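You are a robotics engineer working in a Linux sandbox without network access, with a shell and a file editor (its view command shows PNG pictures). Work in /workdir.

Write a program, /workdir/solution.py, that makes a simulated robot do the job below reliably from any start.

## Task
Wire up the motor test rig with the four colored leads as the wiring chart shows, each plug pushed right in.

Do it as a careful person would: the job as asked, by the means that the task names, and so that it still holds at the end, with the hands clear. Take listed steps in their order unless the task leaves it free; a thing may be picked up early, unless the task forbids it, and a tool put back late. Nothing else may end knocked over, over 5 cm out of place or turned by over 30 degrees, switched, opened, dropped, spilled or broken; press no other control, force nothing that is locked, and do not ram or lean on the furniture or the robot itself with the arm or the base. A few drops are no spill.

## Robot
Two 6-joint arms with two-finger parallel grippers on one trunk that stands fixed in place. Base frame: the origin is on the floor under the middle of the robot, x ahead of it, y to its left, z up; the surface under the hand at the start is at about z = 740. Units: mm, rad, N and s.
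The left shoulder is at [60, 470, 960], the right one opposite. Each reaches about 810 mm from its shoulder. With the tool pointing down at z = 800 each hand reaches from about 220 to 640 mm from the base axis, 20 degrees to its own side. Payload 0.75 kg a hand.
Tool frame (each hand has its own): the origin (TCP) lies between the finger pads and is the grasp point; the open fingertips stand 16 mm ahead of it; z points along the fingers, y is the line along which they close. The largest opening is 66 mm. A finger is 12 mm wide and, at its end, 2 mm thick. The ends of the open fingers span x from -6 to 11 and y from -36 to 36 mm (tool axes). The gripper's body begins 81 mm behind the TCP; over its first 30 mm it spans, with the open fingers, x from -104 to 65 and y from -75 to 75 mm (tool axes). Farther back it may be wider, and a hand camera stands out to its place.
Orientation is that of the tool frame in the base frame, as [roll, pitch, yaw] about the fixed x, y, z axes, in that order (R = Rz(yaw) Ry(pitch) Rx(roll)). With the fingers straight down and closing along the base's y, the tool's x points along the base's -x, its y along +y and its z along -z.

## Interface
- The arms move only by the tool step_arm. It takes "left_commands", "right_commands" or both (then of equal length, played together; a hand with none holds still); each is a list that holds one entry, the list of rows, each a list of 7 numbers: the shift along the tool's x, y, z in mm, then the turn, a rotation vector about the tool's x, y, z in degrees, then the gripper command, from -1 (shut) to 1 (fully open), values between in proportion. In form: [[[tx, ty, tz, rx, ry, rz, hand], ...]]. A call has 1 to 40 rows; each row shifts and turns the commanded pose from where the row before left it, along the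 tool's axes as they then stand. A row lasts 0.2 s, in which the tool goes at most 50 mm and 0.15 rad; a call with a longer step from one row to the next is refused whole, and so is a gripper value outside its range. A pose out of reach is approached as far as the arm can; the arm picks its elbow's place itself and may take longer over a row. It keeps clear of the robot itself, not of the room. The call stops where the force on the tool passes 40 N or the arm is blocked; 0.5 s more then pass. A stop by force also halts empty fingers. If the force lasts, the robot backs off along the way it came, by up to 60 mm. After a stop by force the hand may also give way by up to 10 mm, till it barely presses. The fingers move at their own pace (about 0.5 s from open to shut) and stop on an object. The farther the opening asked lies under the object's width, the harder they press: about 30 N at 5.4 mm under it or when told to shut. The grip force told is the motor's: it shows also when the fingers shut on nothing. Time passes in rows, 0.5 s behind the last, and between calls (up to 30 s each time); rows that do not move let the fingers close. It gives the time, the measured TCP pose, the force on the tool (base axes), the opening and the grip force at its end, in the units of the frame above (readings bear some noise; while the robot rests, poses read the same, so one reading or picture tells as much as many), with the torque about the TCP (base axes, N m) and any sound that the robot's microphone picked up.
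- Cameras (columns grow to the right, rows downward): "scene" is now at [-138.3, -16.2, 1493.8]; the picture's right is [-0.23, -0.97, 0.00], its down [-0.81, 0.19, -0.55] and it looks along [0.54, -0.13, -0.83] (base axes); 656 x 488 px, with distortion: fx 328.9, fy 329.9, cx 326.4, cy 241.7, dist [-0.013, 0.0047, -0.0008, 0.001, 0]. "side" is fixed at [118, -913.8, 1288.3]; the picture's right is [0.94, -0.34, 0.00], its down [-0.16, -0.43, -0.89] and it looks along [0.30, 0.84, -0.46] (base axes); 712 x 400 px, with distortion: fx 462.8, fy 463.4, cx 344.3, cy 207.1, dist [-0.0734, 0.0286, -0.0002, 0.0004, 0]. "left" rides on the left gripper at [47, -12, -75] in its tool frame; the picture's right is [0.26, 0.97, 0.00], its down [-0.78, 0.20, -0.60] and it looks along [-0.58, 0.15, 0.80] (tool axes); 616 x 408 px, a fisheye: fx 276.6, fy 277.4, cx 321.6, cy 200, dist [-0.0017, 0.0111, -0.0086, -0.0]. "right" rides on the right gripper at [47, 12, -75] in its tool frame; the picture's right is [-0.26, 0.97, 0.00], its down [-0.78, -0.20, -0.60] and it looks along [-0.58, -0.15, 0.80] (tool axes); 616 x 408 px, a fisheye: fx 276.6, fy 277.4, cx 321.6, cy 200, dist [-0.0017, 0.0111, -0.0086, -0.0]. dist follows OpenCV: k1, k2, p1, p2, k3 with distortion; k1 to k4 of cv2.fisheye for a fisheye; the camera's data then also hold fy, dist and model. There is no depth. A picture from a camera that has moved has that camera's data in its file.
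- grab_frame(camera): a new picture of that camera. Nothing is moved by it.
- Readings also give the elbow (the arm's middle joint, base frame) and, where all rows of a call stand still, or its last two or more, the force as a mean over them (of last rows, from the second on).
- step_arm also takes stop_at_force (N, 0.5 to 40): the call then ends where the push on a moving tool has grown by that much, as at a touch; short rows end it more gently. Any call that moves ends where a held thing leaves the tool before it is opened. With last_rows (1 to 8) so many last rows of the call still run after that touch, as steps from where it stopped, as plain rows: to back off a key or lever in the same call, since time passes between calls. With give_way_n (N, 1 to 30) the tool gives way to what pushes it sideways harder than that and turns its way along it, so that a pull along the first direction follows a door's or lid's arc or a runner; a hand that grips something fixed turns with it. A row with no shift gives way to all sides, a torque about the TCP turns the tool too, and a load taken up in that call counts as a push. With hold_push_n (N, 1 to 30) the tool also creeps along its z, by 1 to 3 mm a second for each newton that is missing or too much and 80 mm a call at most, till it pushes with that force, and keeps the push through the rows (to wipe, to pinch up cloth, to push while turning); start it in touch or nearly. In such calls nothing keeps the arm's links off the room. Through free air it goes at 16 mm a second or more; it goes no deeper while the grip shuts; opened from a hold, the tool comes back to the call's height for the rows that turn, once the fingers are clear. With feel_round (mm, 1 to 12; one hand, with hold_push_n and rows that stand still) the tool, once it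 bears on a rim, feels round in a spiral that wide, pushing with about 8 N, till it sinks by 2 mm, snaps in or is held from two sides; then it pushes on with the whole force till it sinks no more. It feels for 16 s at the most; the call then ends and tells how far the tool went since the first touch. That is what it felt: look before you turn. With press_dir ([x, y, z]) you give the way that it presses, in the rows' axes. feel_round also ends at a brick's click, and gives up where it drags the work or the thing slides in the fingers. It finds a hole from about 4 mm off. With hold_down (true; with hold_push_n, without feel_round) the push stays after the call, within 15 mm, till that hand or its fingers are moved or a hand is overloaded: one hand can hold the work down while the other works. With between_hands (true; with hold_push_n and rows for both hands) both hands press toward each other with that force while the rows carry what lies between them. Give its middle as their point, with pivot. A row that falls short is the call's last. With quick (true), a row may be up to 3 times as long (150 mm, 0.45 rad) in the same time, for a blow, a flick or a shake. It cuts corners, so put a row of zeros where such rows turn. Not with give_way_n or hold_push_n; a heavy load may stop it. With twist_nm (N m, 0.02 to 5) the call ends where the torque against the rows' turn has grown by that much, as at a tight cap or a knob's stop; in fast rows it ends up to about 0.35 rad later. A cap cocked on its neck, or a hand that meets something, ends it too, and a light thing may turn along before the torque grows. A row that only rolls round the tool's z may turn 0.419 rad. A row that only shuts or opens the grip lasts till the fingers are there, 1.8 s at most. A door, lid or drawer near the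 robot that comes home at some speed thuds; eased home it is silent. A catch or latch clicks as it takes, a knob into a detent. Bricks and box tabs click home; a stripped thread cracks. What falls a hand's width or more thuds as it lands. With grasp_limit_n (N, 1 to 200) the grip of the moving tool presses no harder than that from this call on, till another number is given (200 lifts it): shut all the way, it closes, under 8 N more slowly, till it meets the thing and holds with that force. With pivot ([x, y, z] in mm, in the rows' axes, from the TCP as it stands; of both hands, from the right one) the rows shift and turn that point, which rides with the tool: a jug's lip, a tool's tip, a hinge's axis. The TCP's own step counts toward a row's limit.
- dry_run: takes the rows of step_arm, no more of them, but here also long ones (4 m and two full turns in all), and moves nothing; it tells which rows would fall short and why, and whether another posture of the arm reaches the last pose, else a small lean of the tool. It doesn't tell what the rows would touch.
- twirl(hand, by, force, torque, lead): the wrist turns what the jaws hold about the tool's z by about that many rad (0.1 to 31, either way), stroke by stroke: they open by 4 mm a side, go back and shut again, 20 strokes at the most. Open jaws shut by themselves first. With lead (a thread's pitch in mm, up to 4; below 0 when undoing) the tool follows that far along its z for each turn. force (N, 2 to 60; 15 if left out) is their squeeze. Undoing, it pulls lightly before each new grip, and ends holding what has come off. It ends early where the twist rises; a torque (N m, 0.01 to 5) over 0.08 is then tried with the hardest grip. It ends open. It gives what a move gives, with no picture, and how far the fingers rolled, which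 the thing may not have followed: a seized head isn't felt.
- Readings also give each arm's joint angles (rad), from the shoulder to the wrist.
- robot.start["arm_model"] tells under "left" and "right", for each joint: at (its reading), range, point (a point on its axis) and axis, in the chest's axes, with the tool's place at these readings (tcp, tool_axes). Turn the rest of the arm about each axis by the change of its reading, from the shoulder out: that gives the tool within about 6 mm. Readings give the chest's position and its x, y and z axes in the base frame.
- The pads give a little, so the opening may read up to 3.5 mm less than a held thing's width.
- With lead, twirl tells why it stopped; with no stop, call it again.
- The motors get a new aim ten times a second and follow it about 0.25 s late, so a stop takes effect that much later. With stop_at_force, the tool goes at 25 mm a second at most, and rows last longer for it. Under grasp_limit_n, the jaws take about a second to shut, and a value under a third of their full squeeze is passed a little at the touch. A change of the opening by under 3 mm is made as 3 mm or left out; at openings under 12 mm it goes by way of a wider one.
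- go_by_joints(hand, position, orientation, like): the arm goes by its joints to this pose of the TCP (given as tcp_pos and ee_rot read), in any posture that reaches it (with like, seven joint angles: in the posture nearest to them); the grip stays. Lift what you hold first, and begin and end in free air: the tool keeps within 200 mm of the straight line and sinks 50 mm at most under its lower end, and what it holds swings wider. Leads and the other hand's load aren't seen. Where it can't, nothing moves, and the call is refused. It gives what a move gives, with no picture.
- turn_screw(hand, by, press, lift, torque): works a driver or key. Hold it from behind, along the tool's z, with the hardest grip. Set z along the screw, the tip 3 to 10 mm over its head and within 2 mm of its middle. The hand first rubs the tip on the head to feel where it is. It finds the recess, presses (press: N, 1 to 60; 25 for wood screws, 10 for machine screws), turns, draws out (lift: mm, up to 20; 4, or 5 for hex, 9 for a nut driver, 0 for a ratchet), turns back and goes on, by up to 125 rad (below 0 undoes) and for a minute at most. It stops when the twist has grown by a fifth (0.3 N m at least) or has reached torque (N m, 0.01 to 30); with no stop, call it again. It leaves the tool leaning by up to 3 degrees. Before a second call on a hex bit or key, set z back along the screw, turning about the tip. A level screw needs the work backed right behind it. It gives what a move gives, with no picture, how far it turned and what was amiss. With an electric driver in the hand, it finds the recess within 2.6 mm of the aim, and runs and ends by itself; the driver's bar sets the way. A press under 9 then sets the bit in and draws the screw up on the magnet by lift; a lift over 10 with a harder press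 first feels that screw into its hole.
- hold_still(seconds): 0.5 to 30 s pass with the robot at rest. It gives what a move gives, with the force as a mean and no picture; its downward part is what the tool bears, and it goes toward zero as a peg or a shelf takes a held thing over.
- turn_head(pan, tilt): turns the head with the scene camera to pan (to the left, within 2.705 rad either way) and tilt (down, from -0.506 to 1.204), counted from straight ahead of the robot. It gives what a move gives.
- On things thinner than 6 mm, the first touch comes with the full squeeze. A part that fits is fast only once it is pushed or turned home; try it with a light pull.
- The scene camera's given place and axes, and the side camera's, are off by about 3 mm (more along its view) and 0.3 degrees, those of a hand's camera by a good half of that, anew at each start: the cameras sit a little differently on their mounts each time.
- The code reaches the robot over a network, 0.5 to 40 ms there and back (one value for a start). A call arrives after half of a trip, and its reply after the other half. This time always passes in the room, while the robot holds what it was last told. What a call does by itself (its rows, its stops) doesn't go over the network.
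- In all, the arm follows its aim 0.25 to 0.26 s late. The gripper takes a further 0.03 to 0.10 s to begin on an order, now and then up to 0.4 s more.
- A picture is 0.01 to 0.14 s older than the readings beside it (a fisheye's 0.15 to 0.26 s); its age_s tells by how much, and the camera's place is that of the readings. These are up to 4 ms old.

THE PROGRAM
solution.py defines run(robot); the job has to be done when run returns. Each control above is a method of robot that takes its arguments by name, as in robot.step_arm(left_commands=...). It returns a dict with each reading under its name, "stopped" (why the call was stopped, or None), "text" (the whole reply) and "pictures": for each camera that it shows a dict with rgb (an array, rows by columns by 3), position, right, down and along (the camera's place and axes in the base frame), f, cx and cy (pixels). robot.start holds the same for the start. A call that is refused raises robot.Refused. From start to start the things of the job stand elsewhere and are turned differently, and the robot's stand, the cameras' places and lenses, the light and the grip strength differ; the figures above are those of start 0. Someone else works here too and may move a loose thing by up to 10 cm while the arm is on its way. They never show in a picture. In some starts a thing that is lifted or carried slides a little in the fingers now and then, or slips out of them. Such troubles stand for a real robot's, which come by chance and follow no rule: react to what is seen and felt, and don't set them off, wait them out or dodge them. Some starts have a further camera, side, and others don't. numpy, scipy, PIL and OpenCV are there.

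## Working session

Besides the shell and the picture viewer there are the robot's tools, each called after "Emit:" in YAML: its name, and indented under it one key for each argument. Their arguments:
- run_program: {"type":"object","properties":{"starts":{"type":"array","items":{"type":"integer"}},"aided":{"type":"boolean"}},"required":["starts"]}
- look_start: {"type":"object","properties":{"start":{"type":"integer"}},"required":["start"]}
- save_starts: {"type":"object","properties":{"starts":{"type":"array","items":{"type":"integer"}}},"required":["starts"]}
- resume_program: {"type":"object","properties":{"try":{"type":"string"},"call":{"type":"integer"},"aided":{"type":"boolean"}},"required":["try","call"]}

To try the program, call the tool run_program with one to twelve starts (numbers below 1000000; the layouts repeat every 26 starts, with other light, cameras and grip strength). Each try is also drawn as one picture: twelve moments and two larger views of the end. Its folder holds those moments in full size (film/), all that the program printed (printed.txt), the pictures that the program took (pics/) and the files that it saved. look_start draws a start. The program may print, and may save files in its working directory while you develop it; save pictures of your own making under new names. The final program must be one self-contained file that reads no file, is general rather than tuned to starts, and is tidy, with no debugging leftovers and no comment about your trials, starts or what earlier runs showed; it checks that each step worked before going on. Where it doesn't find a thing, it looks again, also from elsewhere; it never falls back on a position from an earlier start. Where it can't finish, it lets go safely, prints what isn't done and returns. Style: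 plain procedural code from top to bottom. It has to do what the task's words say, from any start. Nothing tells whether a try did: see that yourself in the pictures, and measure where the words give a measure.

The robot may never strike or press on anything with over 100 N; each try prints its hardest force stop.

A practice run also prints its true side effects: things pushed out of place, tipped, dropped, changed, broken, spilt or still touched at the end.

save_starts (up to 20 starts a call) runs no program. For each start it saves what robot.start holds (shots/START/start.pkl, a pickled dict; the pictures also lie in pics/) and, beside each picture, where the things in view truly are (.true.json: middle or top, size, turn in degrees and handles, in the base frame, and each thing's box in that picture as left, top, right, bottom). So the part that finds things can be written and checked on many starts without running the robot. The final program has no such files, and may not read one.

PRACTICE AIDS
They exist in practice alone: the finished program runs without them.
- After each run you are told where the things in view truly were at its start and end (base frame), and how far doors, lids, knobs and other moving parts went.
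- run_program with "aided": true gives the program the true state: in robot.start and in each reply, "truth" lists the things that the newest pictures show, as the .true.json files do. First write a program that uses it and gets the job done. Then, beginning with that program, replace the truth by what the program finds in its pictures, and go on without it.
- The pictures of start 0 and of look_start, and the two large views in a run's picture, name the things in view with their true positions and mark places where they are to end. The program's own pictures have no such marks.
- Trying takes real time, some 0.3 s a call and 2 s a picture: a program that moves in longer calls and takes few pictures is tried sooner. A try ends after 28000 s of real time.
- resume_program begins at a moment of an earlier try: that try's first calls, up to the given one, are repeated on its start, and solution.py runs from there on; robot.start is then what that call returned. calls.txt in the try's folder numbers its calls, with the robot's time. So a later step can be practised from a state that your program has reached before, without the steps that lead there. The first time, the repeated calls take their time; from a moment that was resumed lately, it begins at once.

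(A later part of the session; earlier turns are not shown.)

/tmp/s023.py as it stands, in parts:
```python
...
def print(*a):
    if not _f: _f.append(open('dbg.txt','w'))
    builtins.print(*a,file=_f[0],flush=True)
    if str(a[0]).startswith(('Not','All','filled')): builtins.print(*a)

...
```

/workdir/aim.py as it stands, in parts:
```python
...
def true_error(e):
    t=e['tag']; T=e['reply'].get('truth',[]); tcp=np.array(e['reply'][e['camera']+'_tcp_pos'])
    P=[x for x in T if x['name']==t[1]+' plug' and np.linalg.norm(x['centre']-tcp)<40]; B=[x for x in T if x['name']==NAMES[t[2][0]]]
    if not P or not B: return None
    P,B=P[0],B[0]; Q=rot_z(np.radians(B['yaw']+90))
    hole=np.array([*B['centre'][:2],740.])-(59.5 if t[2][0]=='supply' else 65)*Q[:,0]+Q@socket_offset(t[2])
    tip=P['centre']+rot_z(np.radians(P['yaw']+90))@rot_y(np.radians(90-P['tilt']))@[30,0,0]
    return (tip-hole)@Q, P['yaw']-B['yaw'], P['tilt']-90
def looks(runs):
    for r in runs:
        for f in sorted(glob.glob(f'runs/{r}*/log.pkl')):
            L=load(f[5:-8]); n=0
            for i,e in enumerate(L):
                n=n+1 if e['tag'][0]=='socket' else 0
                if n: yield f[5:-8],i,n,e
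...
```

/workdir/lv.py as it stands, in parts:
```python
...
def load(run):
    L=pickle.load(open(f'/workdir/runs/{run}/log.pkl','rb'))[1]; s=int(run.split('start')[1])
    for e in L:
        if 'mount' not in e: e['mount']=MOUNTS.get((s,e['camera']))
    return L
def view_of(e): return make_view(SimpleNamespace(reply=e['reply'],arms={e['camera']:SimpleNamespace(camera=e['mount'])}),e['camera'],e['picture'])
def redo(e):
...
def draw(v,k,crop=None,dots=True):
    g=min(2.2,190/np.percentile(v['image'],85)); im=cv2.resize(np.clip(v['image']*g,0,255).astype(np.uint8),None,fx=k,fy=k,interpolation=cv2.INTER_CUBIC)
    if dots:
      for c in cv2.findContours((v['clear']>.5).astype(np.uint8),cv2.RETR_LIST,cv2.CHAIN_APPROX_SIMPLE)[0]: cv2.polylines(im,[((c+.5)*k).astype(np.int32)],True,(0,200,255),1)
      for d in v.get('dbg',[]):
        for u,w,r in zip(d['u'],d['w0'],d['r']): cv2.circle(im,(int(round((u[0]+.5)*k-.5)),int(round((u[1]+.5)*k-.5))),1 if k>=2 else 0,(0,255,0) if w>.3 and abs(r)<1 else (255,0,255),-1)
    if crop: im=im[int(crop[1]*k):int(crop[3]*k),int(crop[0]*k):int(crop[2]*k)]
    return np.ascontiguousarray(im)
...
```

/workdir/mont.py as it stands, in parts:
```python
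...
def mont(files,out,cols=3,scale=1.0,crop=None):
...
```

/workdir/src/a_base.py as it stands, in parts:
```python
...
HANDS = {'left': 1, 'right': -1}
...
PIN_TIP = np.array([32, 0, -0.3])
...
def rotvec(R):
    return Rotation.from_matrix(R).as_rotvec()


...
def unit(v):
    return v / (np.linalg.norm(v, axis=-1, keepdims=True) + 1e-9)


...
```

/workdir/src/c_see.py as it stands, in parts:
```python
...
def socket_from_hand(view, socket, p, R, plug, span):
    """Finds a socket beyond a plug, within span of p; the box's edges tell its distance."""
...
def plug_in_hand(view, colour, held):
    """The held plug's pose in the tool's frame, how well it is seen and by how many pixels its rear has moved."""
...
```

View /workdir/v/a.png

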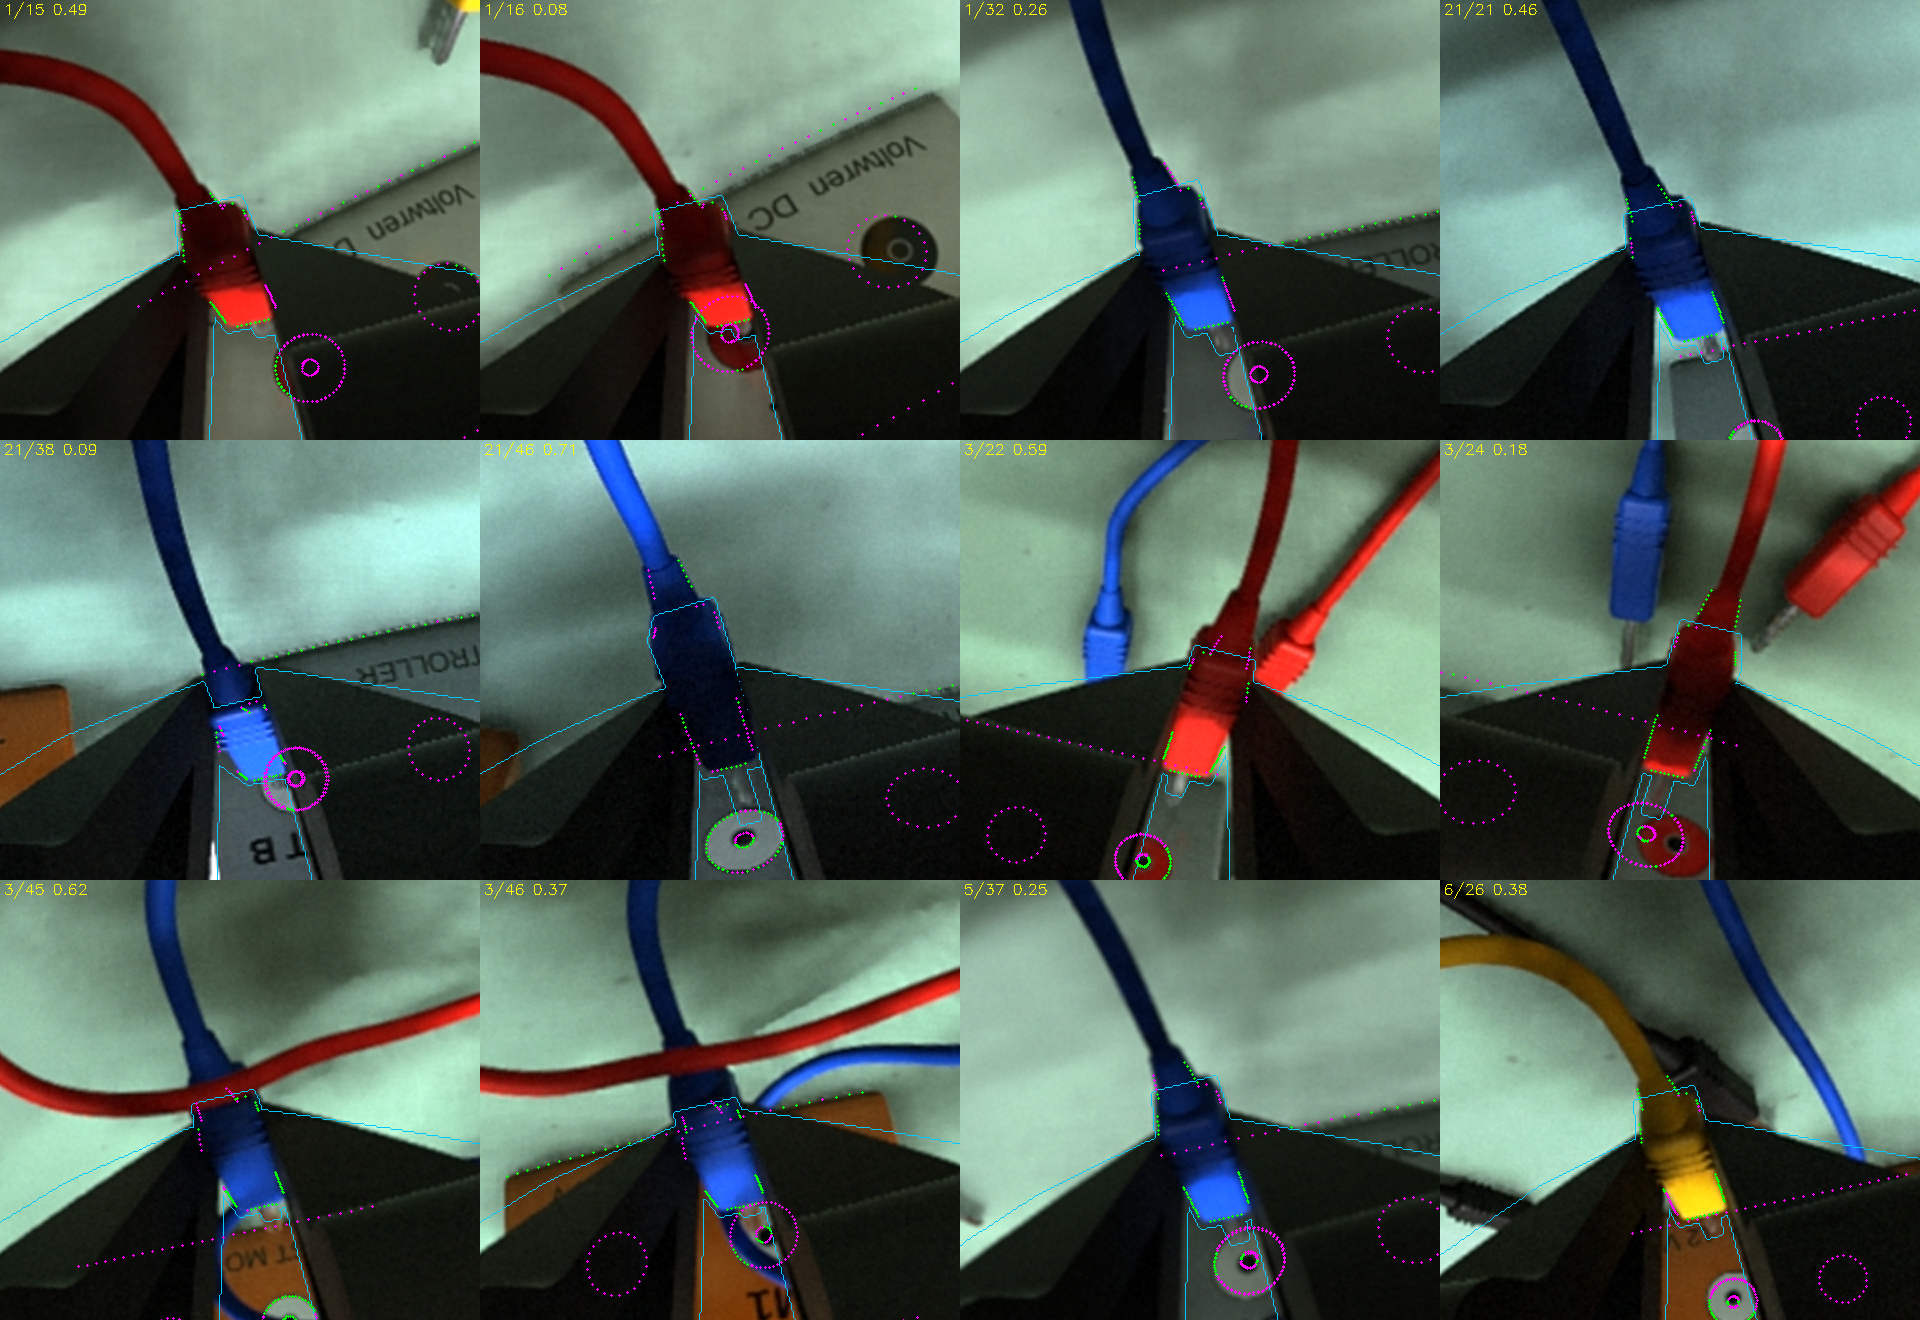

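```bash
cd /workdir && cat > pick.py <<'E'
from lv import *
from aim import true_error
ims=[]; mode=sys.argv[1]
for a in sys.argv[3:]:
    s,i=a.split('/'); e=load(f'{sys.argv[2]}_start{s}')[int(i)]
    v,o=redo(e); print(a,e['tag'][:3] if e['tag'][0]!='box' else e['tag'][:2], true_error(e) if e['tag'][0]=='socket' else '')
    im=draw(v,2,(200,60,440,330),mode[-1]!='n') if mode[0]=='m' else draw(v,1,None,mode[-1]!='n'); cv2.putText(im,a,(3,14),0,.5,(255,255,0),1); ims.append(im)
mont(ims,'/workdir/v/a.png',4 if mode[0]=='m' else 3)
E
python pick.py m 032 1/14 1/31 21/21 3/22 3/23 6/26 5/36 21/36; grep -h -B3 -A1 strained runs/032*/dbg.txt | cut -c1-200
```

```text
1/14 ('socket', 'red', ('supply', '+')) (array([-71.5,  18.2,  -1.5]), 2.0, 1)
1/31 ('socket', 'blue', ('controller', 'OUT B')) (array([-69.6,  17.4,  -3.5]), 0.0, 1)
21/21 ('socket', 'blue', ('controller', 'OUT B')) (array([-66. ,  -0.2,  -7. ]), -1.0, 2)
3/22 ('socket', 'red', ('controller', 'IN+')) (array([-60.1,  -1.3,   6.2]), 2.0, 8)
3/23 ('socket', 'red', ('controller', 'IN+')) (array([-25.5,  -3.4,   7.2]), 1.0, 12)
6/26 ('socket', 'yellow', ('motor', 'M2')) (array([-65.4,   4.4,  -2.9]), 0.0, 4)
5/36 ('socket', 'blue', ('controller', 'OUT B')) (array([-69.9,   9.9,   6. ]), -3.0, 2)
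21/36 ('socket', 'blue', ('controller', 'OUT B')) (array([-60.8,   5.4,   3.5]), -1.0, 1)
   socket moved [ 0.  -0.1 -0.5] 1.0 tip [-25.9  -0.4  40.7] 0.73 0.4 at [-8.2  0.4  0.3]
     in (0, 0) -1.5:-0 -1.1:-3 1.3:-1 2.0:-4 2.5:-6 [ 2.5 -1.4 -1.3] [-3.1  5.2  1.7] T [ 5.2 -0.2  0.6] y1 p3 box[526 162]5
   socket moved [ 0.6 -1.1  3.7] 1.0 tip [-27.2   0.   39.8] 0.77 1.1 at [-70.7  -8.9  -2.4]
   strained
RESULT not in True
--
   grip 9.9 32.1 [ 2.5 -3.8  3.2] [ 1.5 -2.6  5.6] [ 1.  -2.2 -0.7]
   box + [14.4 14.5  0.7] [ 3.1 -0.9 -0.1] 0.84
   socket moved [ 2.  -7.7  5.3] 1.0 tip [-25.8   0.1  39.2] 0.77 0.9 at [-71.   -0.6  -3.5]
   strained
RESULT not in True
--
   path right -0.02 -0.03 185 None
   box M1 [  2.4 -15.6  -5.5] [ 0.8  1.7 -1.5] 0.66
   socket moved [16.7 -5.9 -2.6] 0.72 tip [-37.2  -0.3  22.5] 0.51 8.9 at [-82.3  11.8   7.6]
   strained
RESULT not in True
--
   path right -0.0 -0.01 185 None
   box M1 [  2.6 -15.7  -5.6] [ 0.6  1.8 -1.5] 0.69
   socket moved [13.5 -4.9 -2.2] 0.81 tip [-21.3   0.1  35.1] 0.73 2.1 at [-85.5  15.3  -1.7]
   strained
RESULT not in True
--
   path right -0.0 -0.01 185 None
   box M1 [ -6.1 -11.7   7.8] [ 0.2  0.2 -1.7] 0.65
   socket moved [ 18.6  -9.7 -15.2] 1.0 tip [-27.   -0.6  24.4] 0.5 9.3 at [-89.1  18.2  22.5]
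   strained
RESULT not in True
--
   grip 9.9 22.9 [0.2 1.3 0.5] [0.1 0.5 2.2] [ 0.6  1.2 -0.8]
   box M1 [13.9 -4.   1.3] [-1.3 -1.8  0.4] 0.71
   socket moved [3.4 3.4 1. ] 0.9 tip [-29.5  -0.6  29.1] 0.77 4.6 at [-73.6   4.7   0.4]
   strained
RESULT not in True
--
   grip 9.9 23.0 [ 0.9  0.5 -0.4] [ 0.5 -1.4  1.1] [ 2.3  5.8 -0.6]
   box M1 [14.1 -4.3  1.1] [-1.6 -1.7  0.2] 0.71
   socket moved [3.3 3.9 1.2] 0.93 tip [-29.3   0.2  28.8] 0.79 1.4 at [-75.    5.7  -1.5]
   strained
RESULT not in True
```

View /workdir/v/a.png

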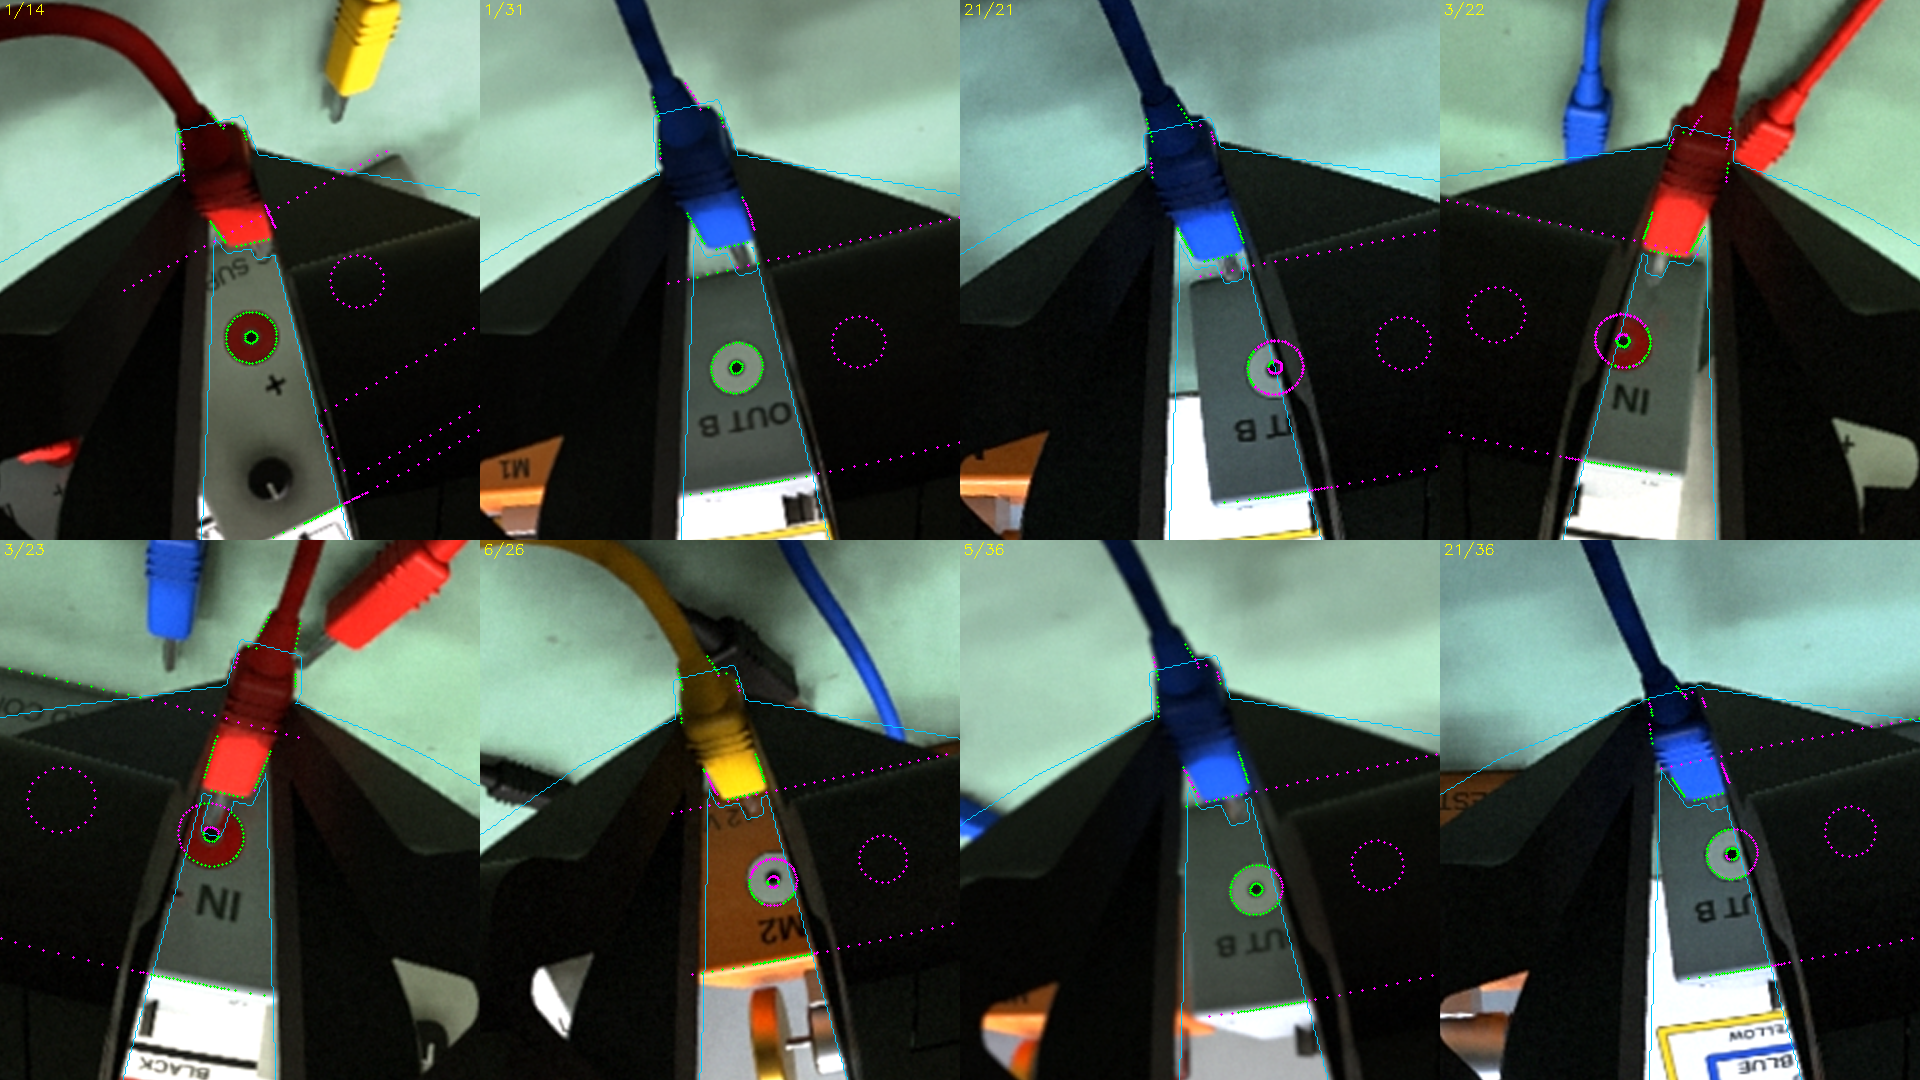

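```bash
cd /workdir && cat > aim2.py <<'E'
from lv import *
from aim import true_error, looks
rows=[]
for f,i,n,e in looks(sys.argv[1:]):
    te=true_error(e); t=e['tag']; v=view_of(e)
    if te is None: continue
    tcp,T=v['tool']; h,s1,rm=plug_in_hand(v,t[1],t[5]); 
    if not (t[6]>10 or rm>2): h=t[5]
    p,Q,s2=socket_from_hand(v,t[2],t[3],t[4],(tcp+T@h[0],T@h[1]),t[6])
    tip=tcp+T@(h[0]+h[1]@PIN_TIP); o=np.degrees(rotvec(Q.T@T@h[1])); err=(tip-p)@Q-te[0]
    s=unit(tip-v['p'])@Q; across=err-s*err[0]/s[0]
    pred=(tcp+T@(t[5][0]+t[5][1]@PIN_TIP)-t[3])@t[4]-te[0]
    rows.append((f,i,t[6],s2,err,across,pred,e['camera'],s,t[2]))
    if t[6]==3 and s2>.6: print(f[9:],i,t[1][:3],t[2][1],e['camera'][0],'est-true',err,'across',across[1:],'sight',s/s[0],'pitch %.1f'%(-o[1]-te[2]))
pickle.dump(rows,open('aim2.pkl','wb'))
for span in (14,6,3):
  for hand in HANDS:
    R=[r for r in rows if r[2]==span and r[3]>.6 and r[7]==hand]
    print(span,hand,len(R),*[(np.mean([r[k] for r in R],0),np.std([r[k] for r in R],0)) for k in (4,5,6)])
E
python aim2.py 032
```

```text
0 7 blu OUT B r est-true [-1.7 -0.6 -0.3] across [-0.8 -1.2] sight [ 1.  -0.1 -0.5] pitch 0.0
0 10 blu OUT B r est-true [ 0.1 -0.8 -1.2] across [-0.8 -1.1] sight [ 1.  -0.1 -0.5] pitch 0.4
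0 13 blu OUT B r est-true [ 0.2 -0.3 -1.3] across [-0.3 -1.3] sight [ 1.  -0.1 -0.5] pitch 1.3
0 22 blu M1 r est-true [-0.1 -0.7  0.3] across [-0.8  0.3] sight [ 1.  -0.1 -0.7] pitch 3.4
0 35 yel M2 r est-true [ 2.2 -0.2  0.3] across [0.  1.8] sight [ 1.  -0.1 -0.7] pitch 3.9
1 7 red IN+ l est-true [-1.3 -0.3 -1.1] across [-0.1 -1.8] sight [ 1.   0.1 -0.5] pitch 0.1
1 24 red + l est-true [-2.2 -0.2  0.6] across [-0.1 -0.2] sight [ 1.   0.1 -0.4] pitch 0.2
1 44 blu OUT B r est-true [-1.   0.5 -1.3] across [ 0.3 -1.8] sight [ 1.  -0.1 -0.5] pitch -1.2
13 7 red IN+ l est-true [-0.8  0.7  0.5] across [0.8 0.1] sight [ 1.   0.1 -0.6] pitch 4.8
13 10 red IN+ l est-true [-0.4 -0.3  0.4] across [-0.2  0.2] sight [ 1.   0.1 -0.6] pitch 4.9
13 13 red IN+ l est-true [-0.7 -0.2  0.3] across [-0.1 -0.1] sight [ 1.   0.1 -0.6] pitch 5.1
13 26 red + l est-true [-2.6 -0.8  0.8] across [-0.5 -0.3] sight [ 1.   0.1 -0.4] pitch -0.2
19 13 red IN+ l est-true [-2.2  0.   0.5] across [ 0.2 -0.6] sight [ 1.   0.1 -0.5] pitch 2.1
19 22 red + l est-true [-2.7 -0.7  0.9] across [-0.  -0.1] sight [ 1.   0.2 -0.4] pitch -0.2
19 25 red + l est-true [-3.1 -0.5  0.3] across [ 0.2 -1. ] sight [ 1.   0.2 -0.4] pitch -0.1
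19 28 red + l est-true [-3.1 -0.7 -0. ] across [ 0.  -1.3] sight [ 1.   0.2 -0.4] pitch -0.8
2 8 blu OUT B r est-true [-1.5  0.1 -1.1] across [-0.  -1.9] sight [ 1.  -0.1 -0.5] pitch -2.9
2 17 blu M1 r est-true [ 0.4  0.1 -0. ] across [0.2 0.2] sight [ 1.  -0.1 -0.6] pitch 0.0
2 26 red IN+ l est-true [-1.3 -0.7  1. ] across [-0.5  0.2] sight [ 1.   0.1 -0.7] pitch 4.5
2 35 red + l est-true [-1.4 -1.5 -0.4] across [-1.5 -0.9] sight [ 1.   0.  -0.3] pitch 0.2
2 38 red + l est-true [-1.8 -0.4  0.6] across [-0.5 -0. ] sight [ 1.  -0.  -0.3] pitch 0.5
2 41 red + l est-true [-1.4 -0.6 -0.3] across [-0.6 -0.8] sight [ 1.   0.  -0.3] pitch 0.3
2 44 red + l est-true [-1.9 -1.1 -0.1] across [-1.1 -0.8] sight [ 1.  -0.  -0.3] pitch 0.2
21 11 blu M1 r est-true [ 1.9 -0.4 -0.7] across [-0.2  0.2] sight [ 1.  -0.1 -0.5] pitch 1.6
21 14 blu M1 r est-true [ 1.3  0.1 -1.8] across [ 0.3 -1. ] sight [ 1.  -0.1 -0.6] pitch 1.0
21 23 blu OUT B r est-true [ 0.7 -0.7 -1.5] across [-0.6 -1.2] sight [ 1.  -0.1 -0.5] pitch -2.8
21 26 blu OUT B r est-true [ 2.  -0.1 -2.8] across [ 0.1 -1.9] sight [ 1.  -0.1 -0.5] pitch -3.8
21 46 blu OUT B r est-true [ 3.5 -0.9 -0.5] across [-0.4  2.9] sight [ 1.  -0.1 -1. ] pitch 17.4
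3 7 blu OUT B r est-true [-1.9 -0.4  0.2] across [-0.5 -0.6] sight [ 1.  -0.1 -0.4] pitch 0.9
3 10 blu OUT B r est-true [-0.  -1.5  0.2] across [-1.5  0.2] sight [ 1.  -0.1 -0.5] pitch 2.9
3 13 blu OUT B r est-true [ 0.5 -1.1 -0.1] across [-1.   0.1] sight [ 1.  -0.1 -0.5] pitch 3.3
3 16 blu OUT B r est-true [ 1.1 -0.  -0.7] across [ 0.1 -0.1] sight [ 1.  -0.1 -0.5] pitch 4.0
3 32 blu OUT B r est-true [-1.7  0.  -0.4] across [-0.1 -1.2] sight [ 1.  -0.1 -0.4] pitch 0.4
3 35 blu OUT B r est-true [-2.6  0.2  0. ] across [-0.  -1.2] sight [ 1.  -0.1 -0.5] pitch 1.1
3 38 blu OUT B r est-true [-1.8 -0.1 -0.1] across [-0.3 -0.9] sight [ 1.  -0.1 -0.5] pitch 1.1
4 7 blu M1 r est-true [-1.7  1.   0. ] across [ 0.8 -1.1] sight [ 1.  -0.1 -0.6] pitch 0.1
4 16 blu OUT B r est-true [-2.1  0.9 -0. ] across [ 0.7 -1.4] sight [ 1.  -0.1 -0.6] pitch 0.9
4 26 red IN+ l est-true [-1.2  0.4 -0.8] across [ 0.5 -1.4] sight [ 1.   0.  -0.5] pitch 1.2
4 29 red IN+ l est-true [-1.2  0.5  0.2] across [ 0.5 -0.5] sight [ 1.   0.  -0.6] pitch 3.1
4 32 red IN+ l est-true [-0.2  0.1  0.8] across [0.1 0.6] sight [ 1.   0.  -0.6] pitch 4.0
4 41 red + r est-true [ 0.1 -0.4 -0.4] across [-0.4 -0.3] sight [ 1.   0.1 -0.4] pitch 0.9
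5 7 red IN+ l est-true [-2.3 -0.4 -0.5] across [-0.2 -1.7] sight [ 1.   0.1 -0.5] pitch 1.2
5 10 red IN+ l est-true [-1.7 -0.1  0. ] across [ 0.  -0.9] sight [ 1.   0.1 -0.5] pitch 2.1
5 13 red IN+ l est-true [-2.4 -1.   0. ] across [-0.8 -1.3] sight [ 1.   0.1 -0.5] pitch 2.2
5 22 red + l est-true [-0.3 -1.2  0.3] across [-1.1  0.2] sight [ 1.   0.1 -0.4] pitch 1.9
5 25 red + l est-true [-0.1 -0.7  1.1] across [-0.6  1. ] sight [ 1.   0.1 -0.4] pitch 3.0
5 49 bla - l est-true [61.7  0.7 -0.9] across [-6.2 34.1] sight [ 1.   0.1 -0.6] pitch 2.6
6 7 blu OUT B r est-true [-1.3  0.3 -0.9] across [ 0.3 -1.6] sight [ 1.  -0.  -0.6] pitch -0.9
6 10 blu OUT B r est-true [-1.3  0.2 -0.1] across [ 0.1 -0.8] sight [ 1.  -0.  -0.6] pitch 0.0
6 19 blu M1 r est-true [ 2.3 -0.6  0.3] across [-0.4  1.7] sight [ 1.  -0.1 -0.6] pitch 3.2
7 7 blu OUT B r est-true [-1.6  1.   0.4] across [ 1.  -0.3] sight [ 1.  -0.  -0.5] pitch 1.0
7 10 blu OUT B r est-true [-1.9  0.9 -0. ] across [ 0.8 -1. ] sight [ 1.  -0.1 -0.5] pitch 1.3
7 13 blu OUT B r est-true [-1.3  0.5 -0.6] across [ 0.4 -1.2] sight [ 1.  -0.1 -0.5] pitch 1.1
7 22 blu M1 r est-true [-1.6  0.4 -0.1] across [ 0.4 -0.9] sight [ 1.   0.  -0.5] pitch 0.3
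7 25 blu M1 r est-true [-1.3  1.5  0.4] across [ 1.5 -0.4] sight [ 1.   0.  -0.5] pitch 2.0
7 28 blu M1 r est-true [-1.8  0.8  0.7] across [ 0.9 -0.3] sight [ 1.   0.  -0.5] pitch 1.8
7 31 blu M1 r est-true [-2.9  1.9  0.8] across [ 2.  -0.9] sight [ 1.   0.  -0.6] pitch 2.9
7 39 blu M1 r est-true [-3.5  1.2  1. ] across [ 1.3 -0.7] sight [ 1.   0.  -0.5] pitch 0.4
7 42 blu M1 r est-true [-3.2  1.8  1.4] across [ 1.9 -0.2] sight [ 1.   0.  -0.5] pitch 1.3
7 45 blu M1 r est-true [-2.6  1.5  1. ] across [ 1.6 -0.3] sight [ 1.   0.  -0.5] pitch 1.0
7 48 blu M1 r est-true [-2.8  1.2  0.7] across [ 1.3 -0.7] sight [ 1.   0.  -0.5] pitch 1.2
9 7 blu OUT B r est-true [-1.7  0.8 -0.8] across [ 0.6 -1.7] sight [ 1.  -0.1 -0.6] pitch -1.9
9 28 red IN+ l est-true [ 1.2  0.4 -2.1] across [ 0.3 -1.3] sight [ 1.   0.1 -0.7] pitch 0.6
9 37 red + l est-true [-2.6  0.3  0.1] across [ 0.9 -0.9] sight [ 1.   0.2 -0.4] pitch 0.1
14 left 28 (array([-0.3, -0.5, -0. ]), array([11.6,  1.2,  1.2])) (array([ 0. , -0.5, -0.2]), array([0. , 1.5, 5.7])) (array([ 0.7, -1.7, -0.3]), array([10.7,  3.5,  2.4]))
14 right 47 (array([-1.9,  0.6,  0.9]), array([3.6, 1.8, 3.3])) (array([-0. ,  0.5, -0.1]), array([0. , 1.9, 3.8])) (array([ 0.8,  0.3, -0.1]), array([6.6, 4.5, 3.7]))
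6 left 27 (array([ 0.5, -0.3,  0. ]), array([11.8,  0.5,  0.5])) (array([-0. , -0.4,  0.5]), array([0. , 1.3, 6.5])) (array([-0.3,  0.3, -0.2]), array([12.3,  1.6,  2.2]))
6 right 39 (array([-0.9,  0.3, -0.1]), array([2.6, 1.1, 1.7])) (array([-0. ,  0.3, -0.6]), array([0., 1., 1.])) (array([-2.2,  0.4,  0.2]), array([2.8, 2.4, 3. ]))
3 left 26 (array([ 0.9, -0.3,  0.1]), array([12.2,  0.6,  0.7])) (array([ 0. , -0.4,  0.8]), array([0. , 1.3, 6.7])) (array([ 0.6, -0.3,  0.2]), array([12. ,  0.7,  0.8]))
3 right 38 (array([-0.8,  0.2, -0.2]), array([1.7, 0.8, 0.8])) (array([-0. ,  0.2, -0.6]), array([0. , 0.8, 1. ])) (array([-1.3,  0.2, -0.2]), array([1.9, 1.5, 1.4]))
```

```bash
cd /workdir && for f in runs/032*/dbg.txt; do echo $f | cut -c9-17; grep -B1 "^     in" $f | grep -v '^--' | sed -E 's/socket moved.*at /at /; s/ +/ /g; s/box.*//' | paste - - | sed -E 's/\t/ /' | cut -c1-210; done
```

```text
_start0/d
 at [-6.7 -0.1 -0.8]  in (0, 0) -0.6:-0 0.0:-0 0.1:-7 [ 0.1 -0.5 -1.8] [-4.6 -3.9 2. ] T [ 1. 0. -1.5] y0 p1 
 at [-6.9 0.2 -1.6]  in (0, -1.3) -1.3:0 0.6:0 1.5:-4 2.1:-9 [ 2.1 0.8 -1.5] [-5. -3.8 1.3] T [ 2. 0.5 -1. ] y-1 p0 
 at [-7.8 -0.3 0.7]  in (0, 1.3) -0.5:-0 2.4:-1 2.5:8 1.9:-1 6.9:-3 7.2:1 10.9:-4 12.1:-3 [12.1 0.4 0.1] [-5.1 -4.2 1.6] T [11. 0.5 0.5] y-1 p-1 
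 at [-6.3 -0. -0.7]  in (0, 0) 0.2:1 2.5:-0 2.8:-2 5.0:-6 5.5:-5 9.6:-4 10.3:-7 10.4:-11 [10.4 0.4 -0. ] [-6.1 -1.9 1.2] T [10.9 0.4 -0.6] y-1 p-3 
 at [-7.1 0.3 -1.2]  in (0, 0) -1.3:-1 -0.7:-1 1.6:-1 3.4:-1 5.4:-2 6.4:-5 [ 6.4 -0.2 -0.6] [-5. -0.5 1.7] T [ 4.8 0.3 -0.6] y-1 p-3 
_start1/d
 at [-7.3 0. 0.4]  in (0, 0) -1.5:1 0.6:-0 0.9:-2 3.3:-0 4.5:-1 4.6:-5 [ 4.6 -0.3 -1. ] [-5.6 8.6 1. ] T [6.1 0.4 0. ] y0 p0 
 at [-6.4 -0.9 1.2]  in (0, 0) -1.8:-1 1.1:-1 3.0:-3 3.7:-4 4.9:-7 [ 4.9 0.1 -0.5] [-2.3 2.9 1.6] T [ 6.9 0.6 -0.5] y0 p1 
 at [-7.2 -0.8 -0.8]  in (0, 0) -0.4:-0 0.5:-1 3.1:-1 3.5:-2 4.7:-3 5.6:-7 [ 5.6 1.8 -1.1] [-3.6 -5. 1.7] T [ 6.8 -0.3 0. ] y0 p2 
_start13/
 at [-7.1 -1.5 -0.6]  in (0, 0) -0.4:-1 0.1:-4 0.1:1 0.4:-13 [ 0.4 -2.5 -0.6] [-0.8 1. -2.4] T [ 0.7 -1. -1.1] y2 p-4 
 at [-8.6 -0.6 -1.7]  in (0, -1.3) -1.1:3 0.1:1 0.5:-1 0.6:-6 [ 0.6 -0.5 -1.1] [-4.6 9.2 0.5] T [ 0.9 -0.5 -1.1] y1 p-4 
 at [-8.7 0.4 1.2]  in (0, 1.3) -0.1:-0 0.8:-1 2.1:8 3.6:-2 3.9:-3 3.8:4 4.7:-5 [ 4.7 -0.9 0. ] [-4.5 8.3 0.8] T [ 6. -0.1 -0.1] y1 p-4 
 at [-8.2 0.4 0.3]  in (0, 0) -1.5:-0 -1.1:-3 1.3:-1 2.0:-4 2.5:-6 [ 2.5 -1.4 -1.3] [-3.1 5.2 1.7] T [ 5.2 -0.2 0.6] y1 p3 
_start19/
 at [-6.2 -0.5 -0.5]  in (0, 0) -0.5:-0 1.3:-0 3.0:-6 4.7:-7 8.6:-3 9.3:-6 10.7:-9 11.2:-12 [11.2 0.3 0.3] [-5.1 3.7 1. ] T [13. 0.5 0. ] y1 p0 
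 at [-8.8 -0.1 0.4]  in (0, 0) -2.3:-1 -1.5:-8 [-1.5 0.3 -0.5] [-4.8 1.2 1.9] T [ 0.9 0.8 -1. ] y1 p2 
 at [-6.9 -1.5 -1.2]  in (0, -1.3) -2.9:-7 [-2.9 -0.1 -1.8] [-5.1 0.6 2.8] T [-0.1 0.6 -2.5] y1 p1 
 at [-7.3 0.2 2. ]  in (0, 1.3) -1.7:-0 0.8:-1 2.1:-5 3.2:-7 [3.2 0. 0.6] [-4.5 1.3 1.8] T [6. 0.7 0. ] y1 p2 
_start2/d
 at [-6.4 0.9 0.9]  in (0, 0) -1.0:0 0.6:-0 1.9:-3 2.2:-4 2.8:-8 [ 2.8 -0.3 -1.5] [-4.4 -5.5 1.3] T [ 5.2 -0.6 0.1] y0 p4 
 at [-6.3 0.3 -1.5]  in (0, 0) -2.1:1 1.4:-3 3.2:-3 4.0:-6 5.2:-8 [ 5.2 -0.4 -0.4] [-1.2 -0.8 -3.2] T [ 4.7 -0.3 -0.5] y-1 p1 
 at [-6.3 1.3 -0.5]  in (0, 0) -1.0:-1 1.7:-1 2.9:-2 3.1:-3 4.2:-6 [ 4.2 -0.4 0.9] [-4.8 5.9 0.6] T [ 5. 0. -0.6] y0 p-3 
 at [-7.5 0.3 -1.9]  in (0, 0) -1.7:-3 -1.3:-5 [-1.3 0. -1. ] [ 0.7 -3.8 -3.4] T [ 0.3 1.2 -2. ] y0 p0 
 at [-6.4 -1. -0.9]  in (0, -1.3) -1.5:-0 -1.1:-3 -1.1:-7 [-1.1 -1.8 -1.2] [-2.2 4.1 1.6] T [ 0.8 -0.1 -1.5] y0 p1 
 at [-7.8 -0.3 0.2]  in (0, 1.3) -1.9:-1 -0.4:-4 0.2:-5 [ 0.2 -1.2 0.1] [-0.5 -0.6 -3.3] T [ 2.1 -0.1 0. ] y-1 p0 
 at [-7.4 -1.2 0.4]  in (0, 0) -1.5:1 -0.8:-0 -0.7:-7 [-0.7 -1.6 -0.8] [-2.3 5. 2.3] T [ 0.8 -0.1 -0.5] y0 p1 
_start21/
 at [-7. 2. 1.8]  in (0, 0) -1.2:-1 0.8:-1 2.1:-2 2.2:-4 2.2:-7 [ 2.2 1.8 -1.1] [-2.4 -3.6 1.5] T [0.6 3. 1. ] y-1 p0 
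 at [-7.4 -0.7 -1.8]  in (0, -1.3) -1.8:-1 -0.1:-0 2.3:-1 3.3:-1 3.8:-4 3.9:-6 [ 3.9 0.2 -2.2] [-3.1 -5.8 1.4] T [1.3 1.1 0. ] y-1 p0 
 at [-8.1 2.7 0.5]  in (0, 0) -1.2:0 0.3:-1 0.3:-5 [ 0.3 2.9 -0.9] [-6.2 -5.4 1.7] T [-0.8 3.9 1.1] y0 p4 
 at [-7.9 1.2 -0.2]  in (0, -1.3) 0.6:2 1.5:-0 4.1:0 4.2:-1 5.6:-5 6.4:-8 [ 6.4 -0.8 -3. ] [-5.7 -4.9 1.7] T [4.1 0.1 0.1] y-1 p4 
_start3/d
 at [-7.2 -0.1 0.7]  in (0, 0) -1.2:-0 -1.0:-7 [-1. 0.2 -0.4] [-4.2 -5.7 1.5] T [1.7 0.6 0. ] y0 p0 
 at [-8.3 -1.2 -3.3]  in (0, -1.3) -0.7:1 0.2:0 0.3:-3 0.5:-9 [ 0.5 0.1 -1.5] [-5. -6.5 1.2] T [ 0.7 0.6 -1. ] y0 p-2 
 at [-6.7 -0.3 1.8]  in (0, 1.3) -1.3:0 -0.1:-1 0.1:-3 0.4:-10 [ 0.4 1.6 -0.3] [-5.3 -6.7 1. ] T [-0.2 2.7 1. ] y0 p-2 
 at [-7.2 0.2 -1.2]  in (0, 0) -1.2:3 -0.1:0 1.7:-1 1.8:-5 [ 1.8 -0.2 -2.3] [-5.2 -6.5 1. ] T [ 0.7 0.1 -1.6] y-1 p-3 
 at [-6. 2.8 1.1]  in (0, 0) -1.5:-9 -0.9:-13 [-0.9 0.3 -1.4] [ 3.5 6.1 -1.9] T [ 0.7 0.1 -1.5] y-1 p1 
 at [-8.9 2. -2. ]  in (0, -1.3) -3.1:-4 -3.1:-8 [-3.1 0.1 -3.1] [-2.8 -2.7 2.1] T [-0.3 -0.3 -3. ] y0 p0 
 at [-6.1 0.6 3.9]  in (0, 1.3) -1.6:0 0.4:-0 2.2:-1 2.6:-2 3.7:-5 [3.7 0.7 0. ] [-5.4 -5.4 1.3] T [5.7 0.5 0. ] y0 p0 
_start4/d
 at [-6.9 -0.6 -1.5]  in (0, 0) -0.5:-0 1.6:-1 3.0:-1 4.0:-3 4.2:-5 [ 4.2 0.6 -0.3] [-4.6 -4.6 1.3] T [ 4.9 -0.8 -0.5] y-1 p1 
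 at [-7.7 -0.1 -1.5]  in (0, 0) -0.9:-0 1.5:-0 2.7:-3 3.7:-6 5.5:-8 10.0:-5 10.5:-5 11.8:-10 [11.8 -0.2 0. ] [-5.2 -4.4 1.4] T [13.4 -0.2 0. ] y0 p0 
 at [-5.8 -1. 3.8]  in (0, 0) -2.2:-2 -0.7:-0 -0.6:-5 [-0.6 -0.6 -1.6] [-4.3 6. 1.1] T [ 0.4 -0.7 -1.5] y0 p-1 
 at [-7.8 0.6 -0.8]  in (0, -1.3) -1.5:1 -1.3:-2 -1.1:-6 [-1.1 -2.4 -2.8] [-4.6 6.9 0.9] T [-0.7 -3.1 -3. ] y1 p-2 
 at [-6.9 -0.8 1.2]  in (0, 1.3) -0.6:3 0.6:-0 2.9:-1 2.9:-5 [ 2.9 0.2 -0. ] [-6.6 10. 0.3] T [ 3.4 -0.2 -0.6] y1 p-3 
 at [-8.2 -2.5 -0.4]  in (0, 0) -0.2:0 1.3:0 1.7:-0 4.0:-1 4.2:-3 5.0:-4 5.3:-5 [ 5.3 1.9 -1.2] [-4. -9.9 2.4] T [5.3 1.1 0. ] y-1 p2 
_start5/d
 at [-7. 0.5 -0.5]  in (0, 0) -1.1:-1 -0.9:-6 [-0.9 -0.4 -0.4] [-5.2 5.5 1.2] T [ 1.6 -0.8 -0.5] y0 p-1 
 at [-7.3 -0.4 -1.5]  in (0, -1.3) -1.2:-0 -0.9:-9 [-0.9 -0.4 -1.7] [-5.3 5.5 1.3] T [ 1.5 0.1 -1.5] y0 p-1 
 at [-8.1 0.2 0.5]  in (0, 1.3) -1.4:-0 0.3:-1 2.7:-1 3.5:-6 [ 3.5 -0.1 0.1] [-5.2 4.8 1. ] T [ 5.6 -0.4 -0. ] y0 p-2 
 at [-8.3 -1.2 -1.2]  in (0, 0) -1.8:-0 0.2:-1 0.3:-7 [ 0.3 -1.6 -0.9] [-3.7 3.3 2. ] T [ 0.2 -0.8 -1.5] y2 p-1 
 at [-8. -0.7 -2. ]  in (0, -1.3) -0.2:-0 1.2:2 3.1:-6 4.3:-4 5.3:-7 [ 5.3 0. -0.2] [-3.4 3.1 2.5] T [ 5.1 0.1 -0.5] y1 p-1 
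 at [-7.1 -0.3 -1.9]  in (0, 0) -0.6:0 0.1:0 2.0:-0 5.1:-1 5.9:-4 7.4:-6 [ 7.4 0.4 -1.2] [-4.5 2.3 1.3] T [ 5.3 0.3 -0. ] y1 p-2 
_start6/d
 at [-6.3 0.4 -0.9]  in (0, 0) -1.3:2 -0.4:0 0.2:-5 [ 0.2 1.1 -0.4] [-2.9 -3.9 1.8] T [1.8 1.4 0.5] y1 p1 
 at [-7.3 0.1 -1.5]  in (0, -1.3) -1.4:-1 1.3:0 1.8:-1 3.5:-1 4.0:-3 5.5:-5 [ 5.5 0.3 -1. ] [-3.6 -5.9 1.3] T [ 6.2 -0.3 -0.5] y0 p1 
 at [-6.9 0.5 0.2]  in (0, 0) -1.6:1 0.3:-0 2.5:-0 2.8:-3 3.1:-6 [ 3.1 1.2 -1.5] [-3.6 -6.1 1.1] T [ 1.1 0.9 -0. ] y-2 p-2 
_start7/d
 at [-7.4 -0.7 -1. ]  in (0, 0) -1.9:-1 -1.4:-3 -1.3:-5 [-1.3 1.7 -0.6] [-5.4 -6.1 1.8] T [ 1.1 -0.3 -1. ] y-1 p0 
 at [-6.8 -0.2 -2. ]  in (0, -1.3) -1.1:-0 -0.9:-4 -0.9:-8 [-0.9 1.5 -0.9] [-5.4 -6.8 1.2] T [ 0.9 0.2 -1.5] y-2 p-1 
 at [-7.3 0.2 1.4]  in (0, 1.3) -1.0:-0 1.1:-1 1.7:0 2.6:-1 3.6:-4 4.5:-5 [4.5 1. 0.3] [-5.2 -6.9 1.2] T [6. 0.4 0. ] y-1 p0 
 at [-6.3 0.6 -0.6]  in (0, 0) -0.9:-0 0.0:5 1.3:-0 2.5:-4 2.5:-7 [ 2.5 1.2 -0.4] [-2.8 -6.6 1.8] T [ 4. -0.7 0. ] y1 p0 
 at [-7.1 -1.3 -3.2]  in (0, -1.3) -1.6:-0 -1.5:-2 -1.4:-4 -1.3:-5 [-1.3 0.7 -3.6] [-2.6 -6.1 1.9] T [ 0.4 -0.6 -4.5] y1 p-1 
 at [-6.4 0. 0.1]  in (0, 1.3) -1.5:-0 -0.5:-1 1.9:-1 2.0:-3 2.2:-6 [2.2 1.1 0.7] [-2.4 -4.4 1.5] T [ 3.4 -0.4 0.5] y0 p-1 
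 at [-7. -0.3 -1.3]  in (0, 0) -1.0:0 1.1:-1 1.2:-3 1.3:-6 [1.3 1.6 0.7] [-3.3 -6.8 1.6] T [ 4.3 -0.4 0.5] y-1 p-1 
 at [-8.1 0.9 -0.5]  in (0, 0) -1.9:-1 0.3:-1 0.5:-6 [0.5 1.5 0.4] [-3.2 -6.1 2.2] T [ 3.4 -0.4 0.5] y0 p1 
 at [-7.8 1.5 -1.6]  in (0, -1.3) -3.2:-1 -3.3:-3 -3.2:-5 [-3.2 1.9 -2.9] [-3.9 -6.8 2.2] T [-0.2 0.2 -4. ] y1 p0 
 at [-6.6 0.4 1. ]  in (0, 1.3) -1.0:1 -0.7:-0 1.3:-0 1.8:-1 2.3:-6 [2.3 1.4 1. ] [-3. -6.2 2.2] T [ 4.8 -0.7 -0.5] y0 p-1 
 at [-6.8 -0.4 -0.3]  in (0, 0) -2.0:2 -1.2:-1 1.3:-1 2.0:-5 [2. 1.9 0.5] [-3.1 -7. 1.8] T [ 4.8 -0.7 0. ] y0 p0 
_start9/d
 at [-8.1 -0.2 -0.2]  in (0, 0) -1.3:-2 -0.8:-3 1.8:-3 2.5:0 2.8:-5 [ 2.8 0.8 -1.2] [-1. -2. 1.3] T [ 4.6 0.2 -0.4] y0 p3 
 at [-7.4 0.4 -0.6]  in (0, 0) -0.7:-0 1.2:-0 2.1:-1 4.8:-1 5.2:-2 6.6:-5 [ 6.6 -0.3 -1.3] [-4.6 5.3 0.9] T [5.4 0.4 0. ] y1 p0 
 at [-7.9 -0.9 -0.3]  in (0, 0) -1.0:0 -0.3:-2 2.4:-3 2.9:-5 [ 2.9 -0.8 -0.2] [-3.7 3.2 2.2] T [ 5.7 -0.3 -0.5] y2 p1 
```

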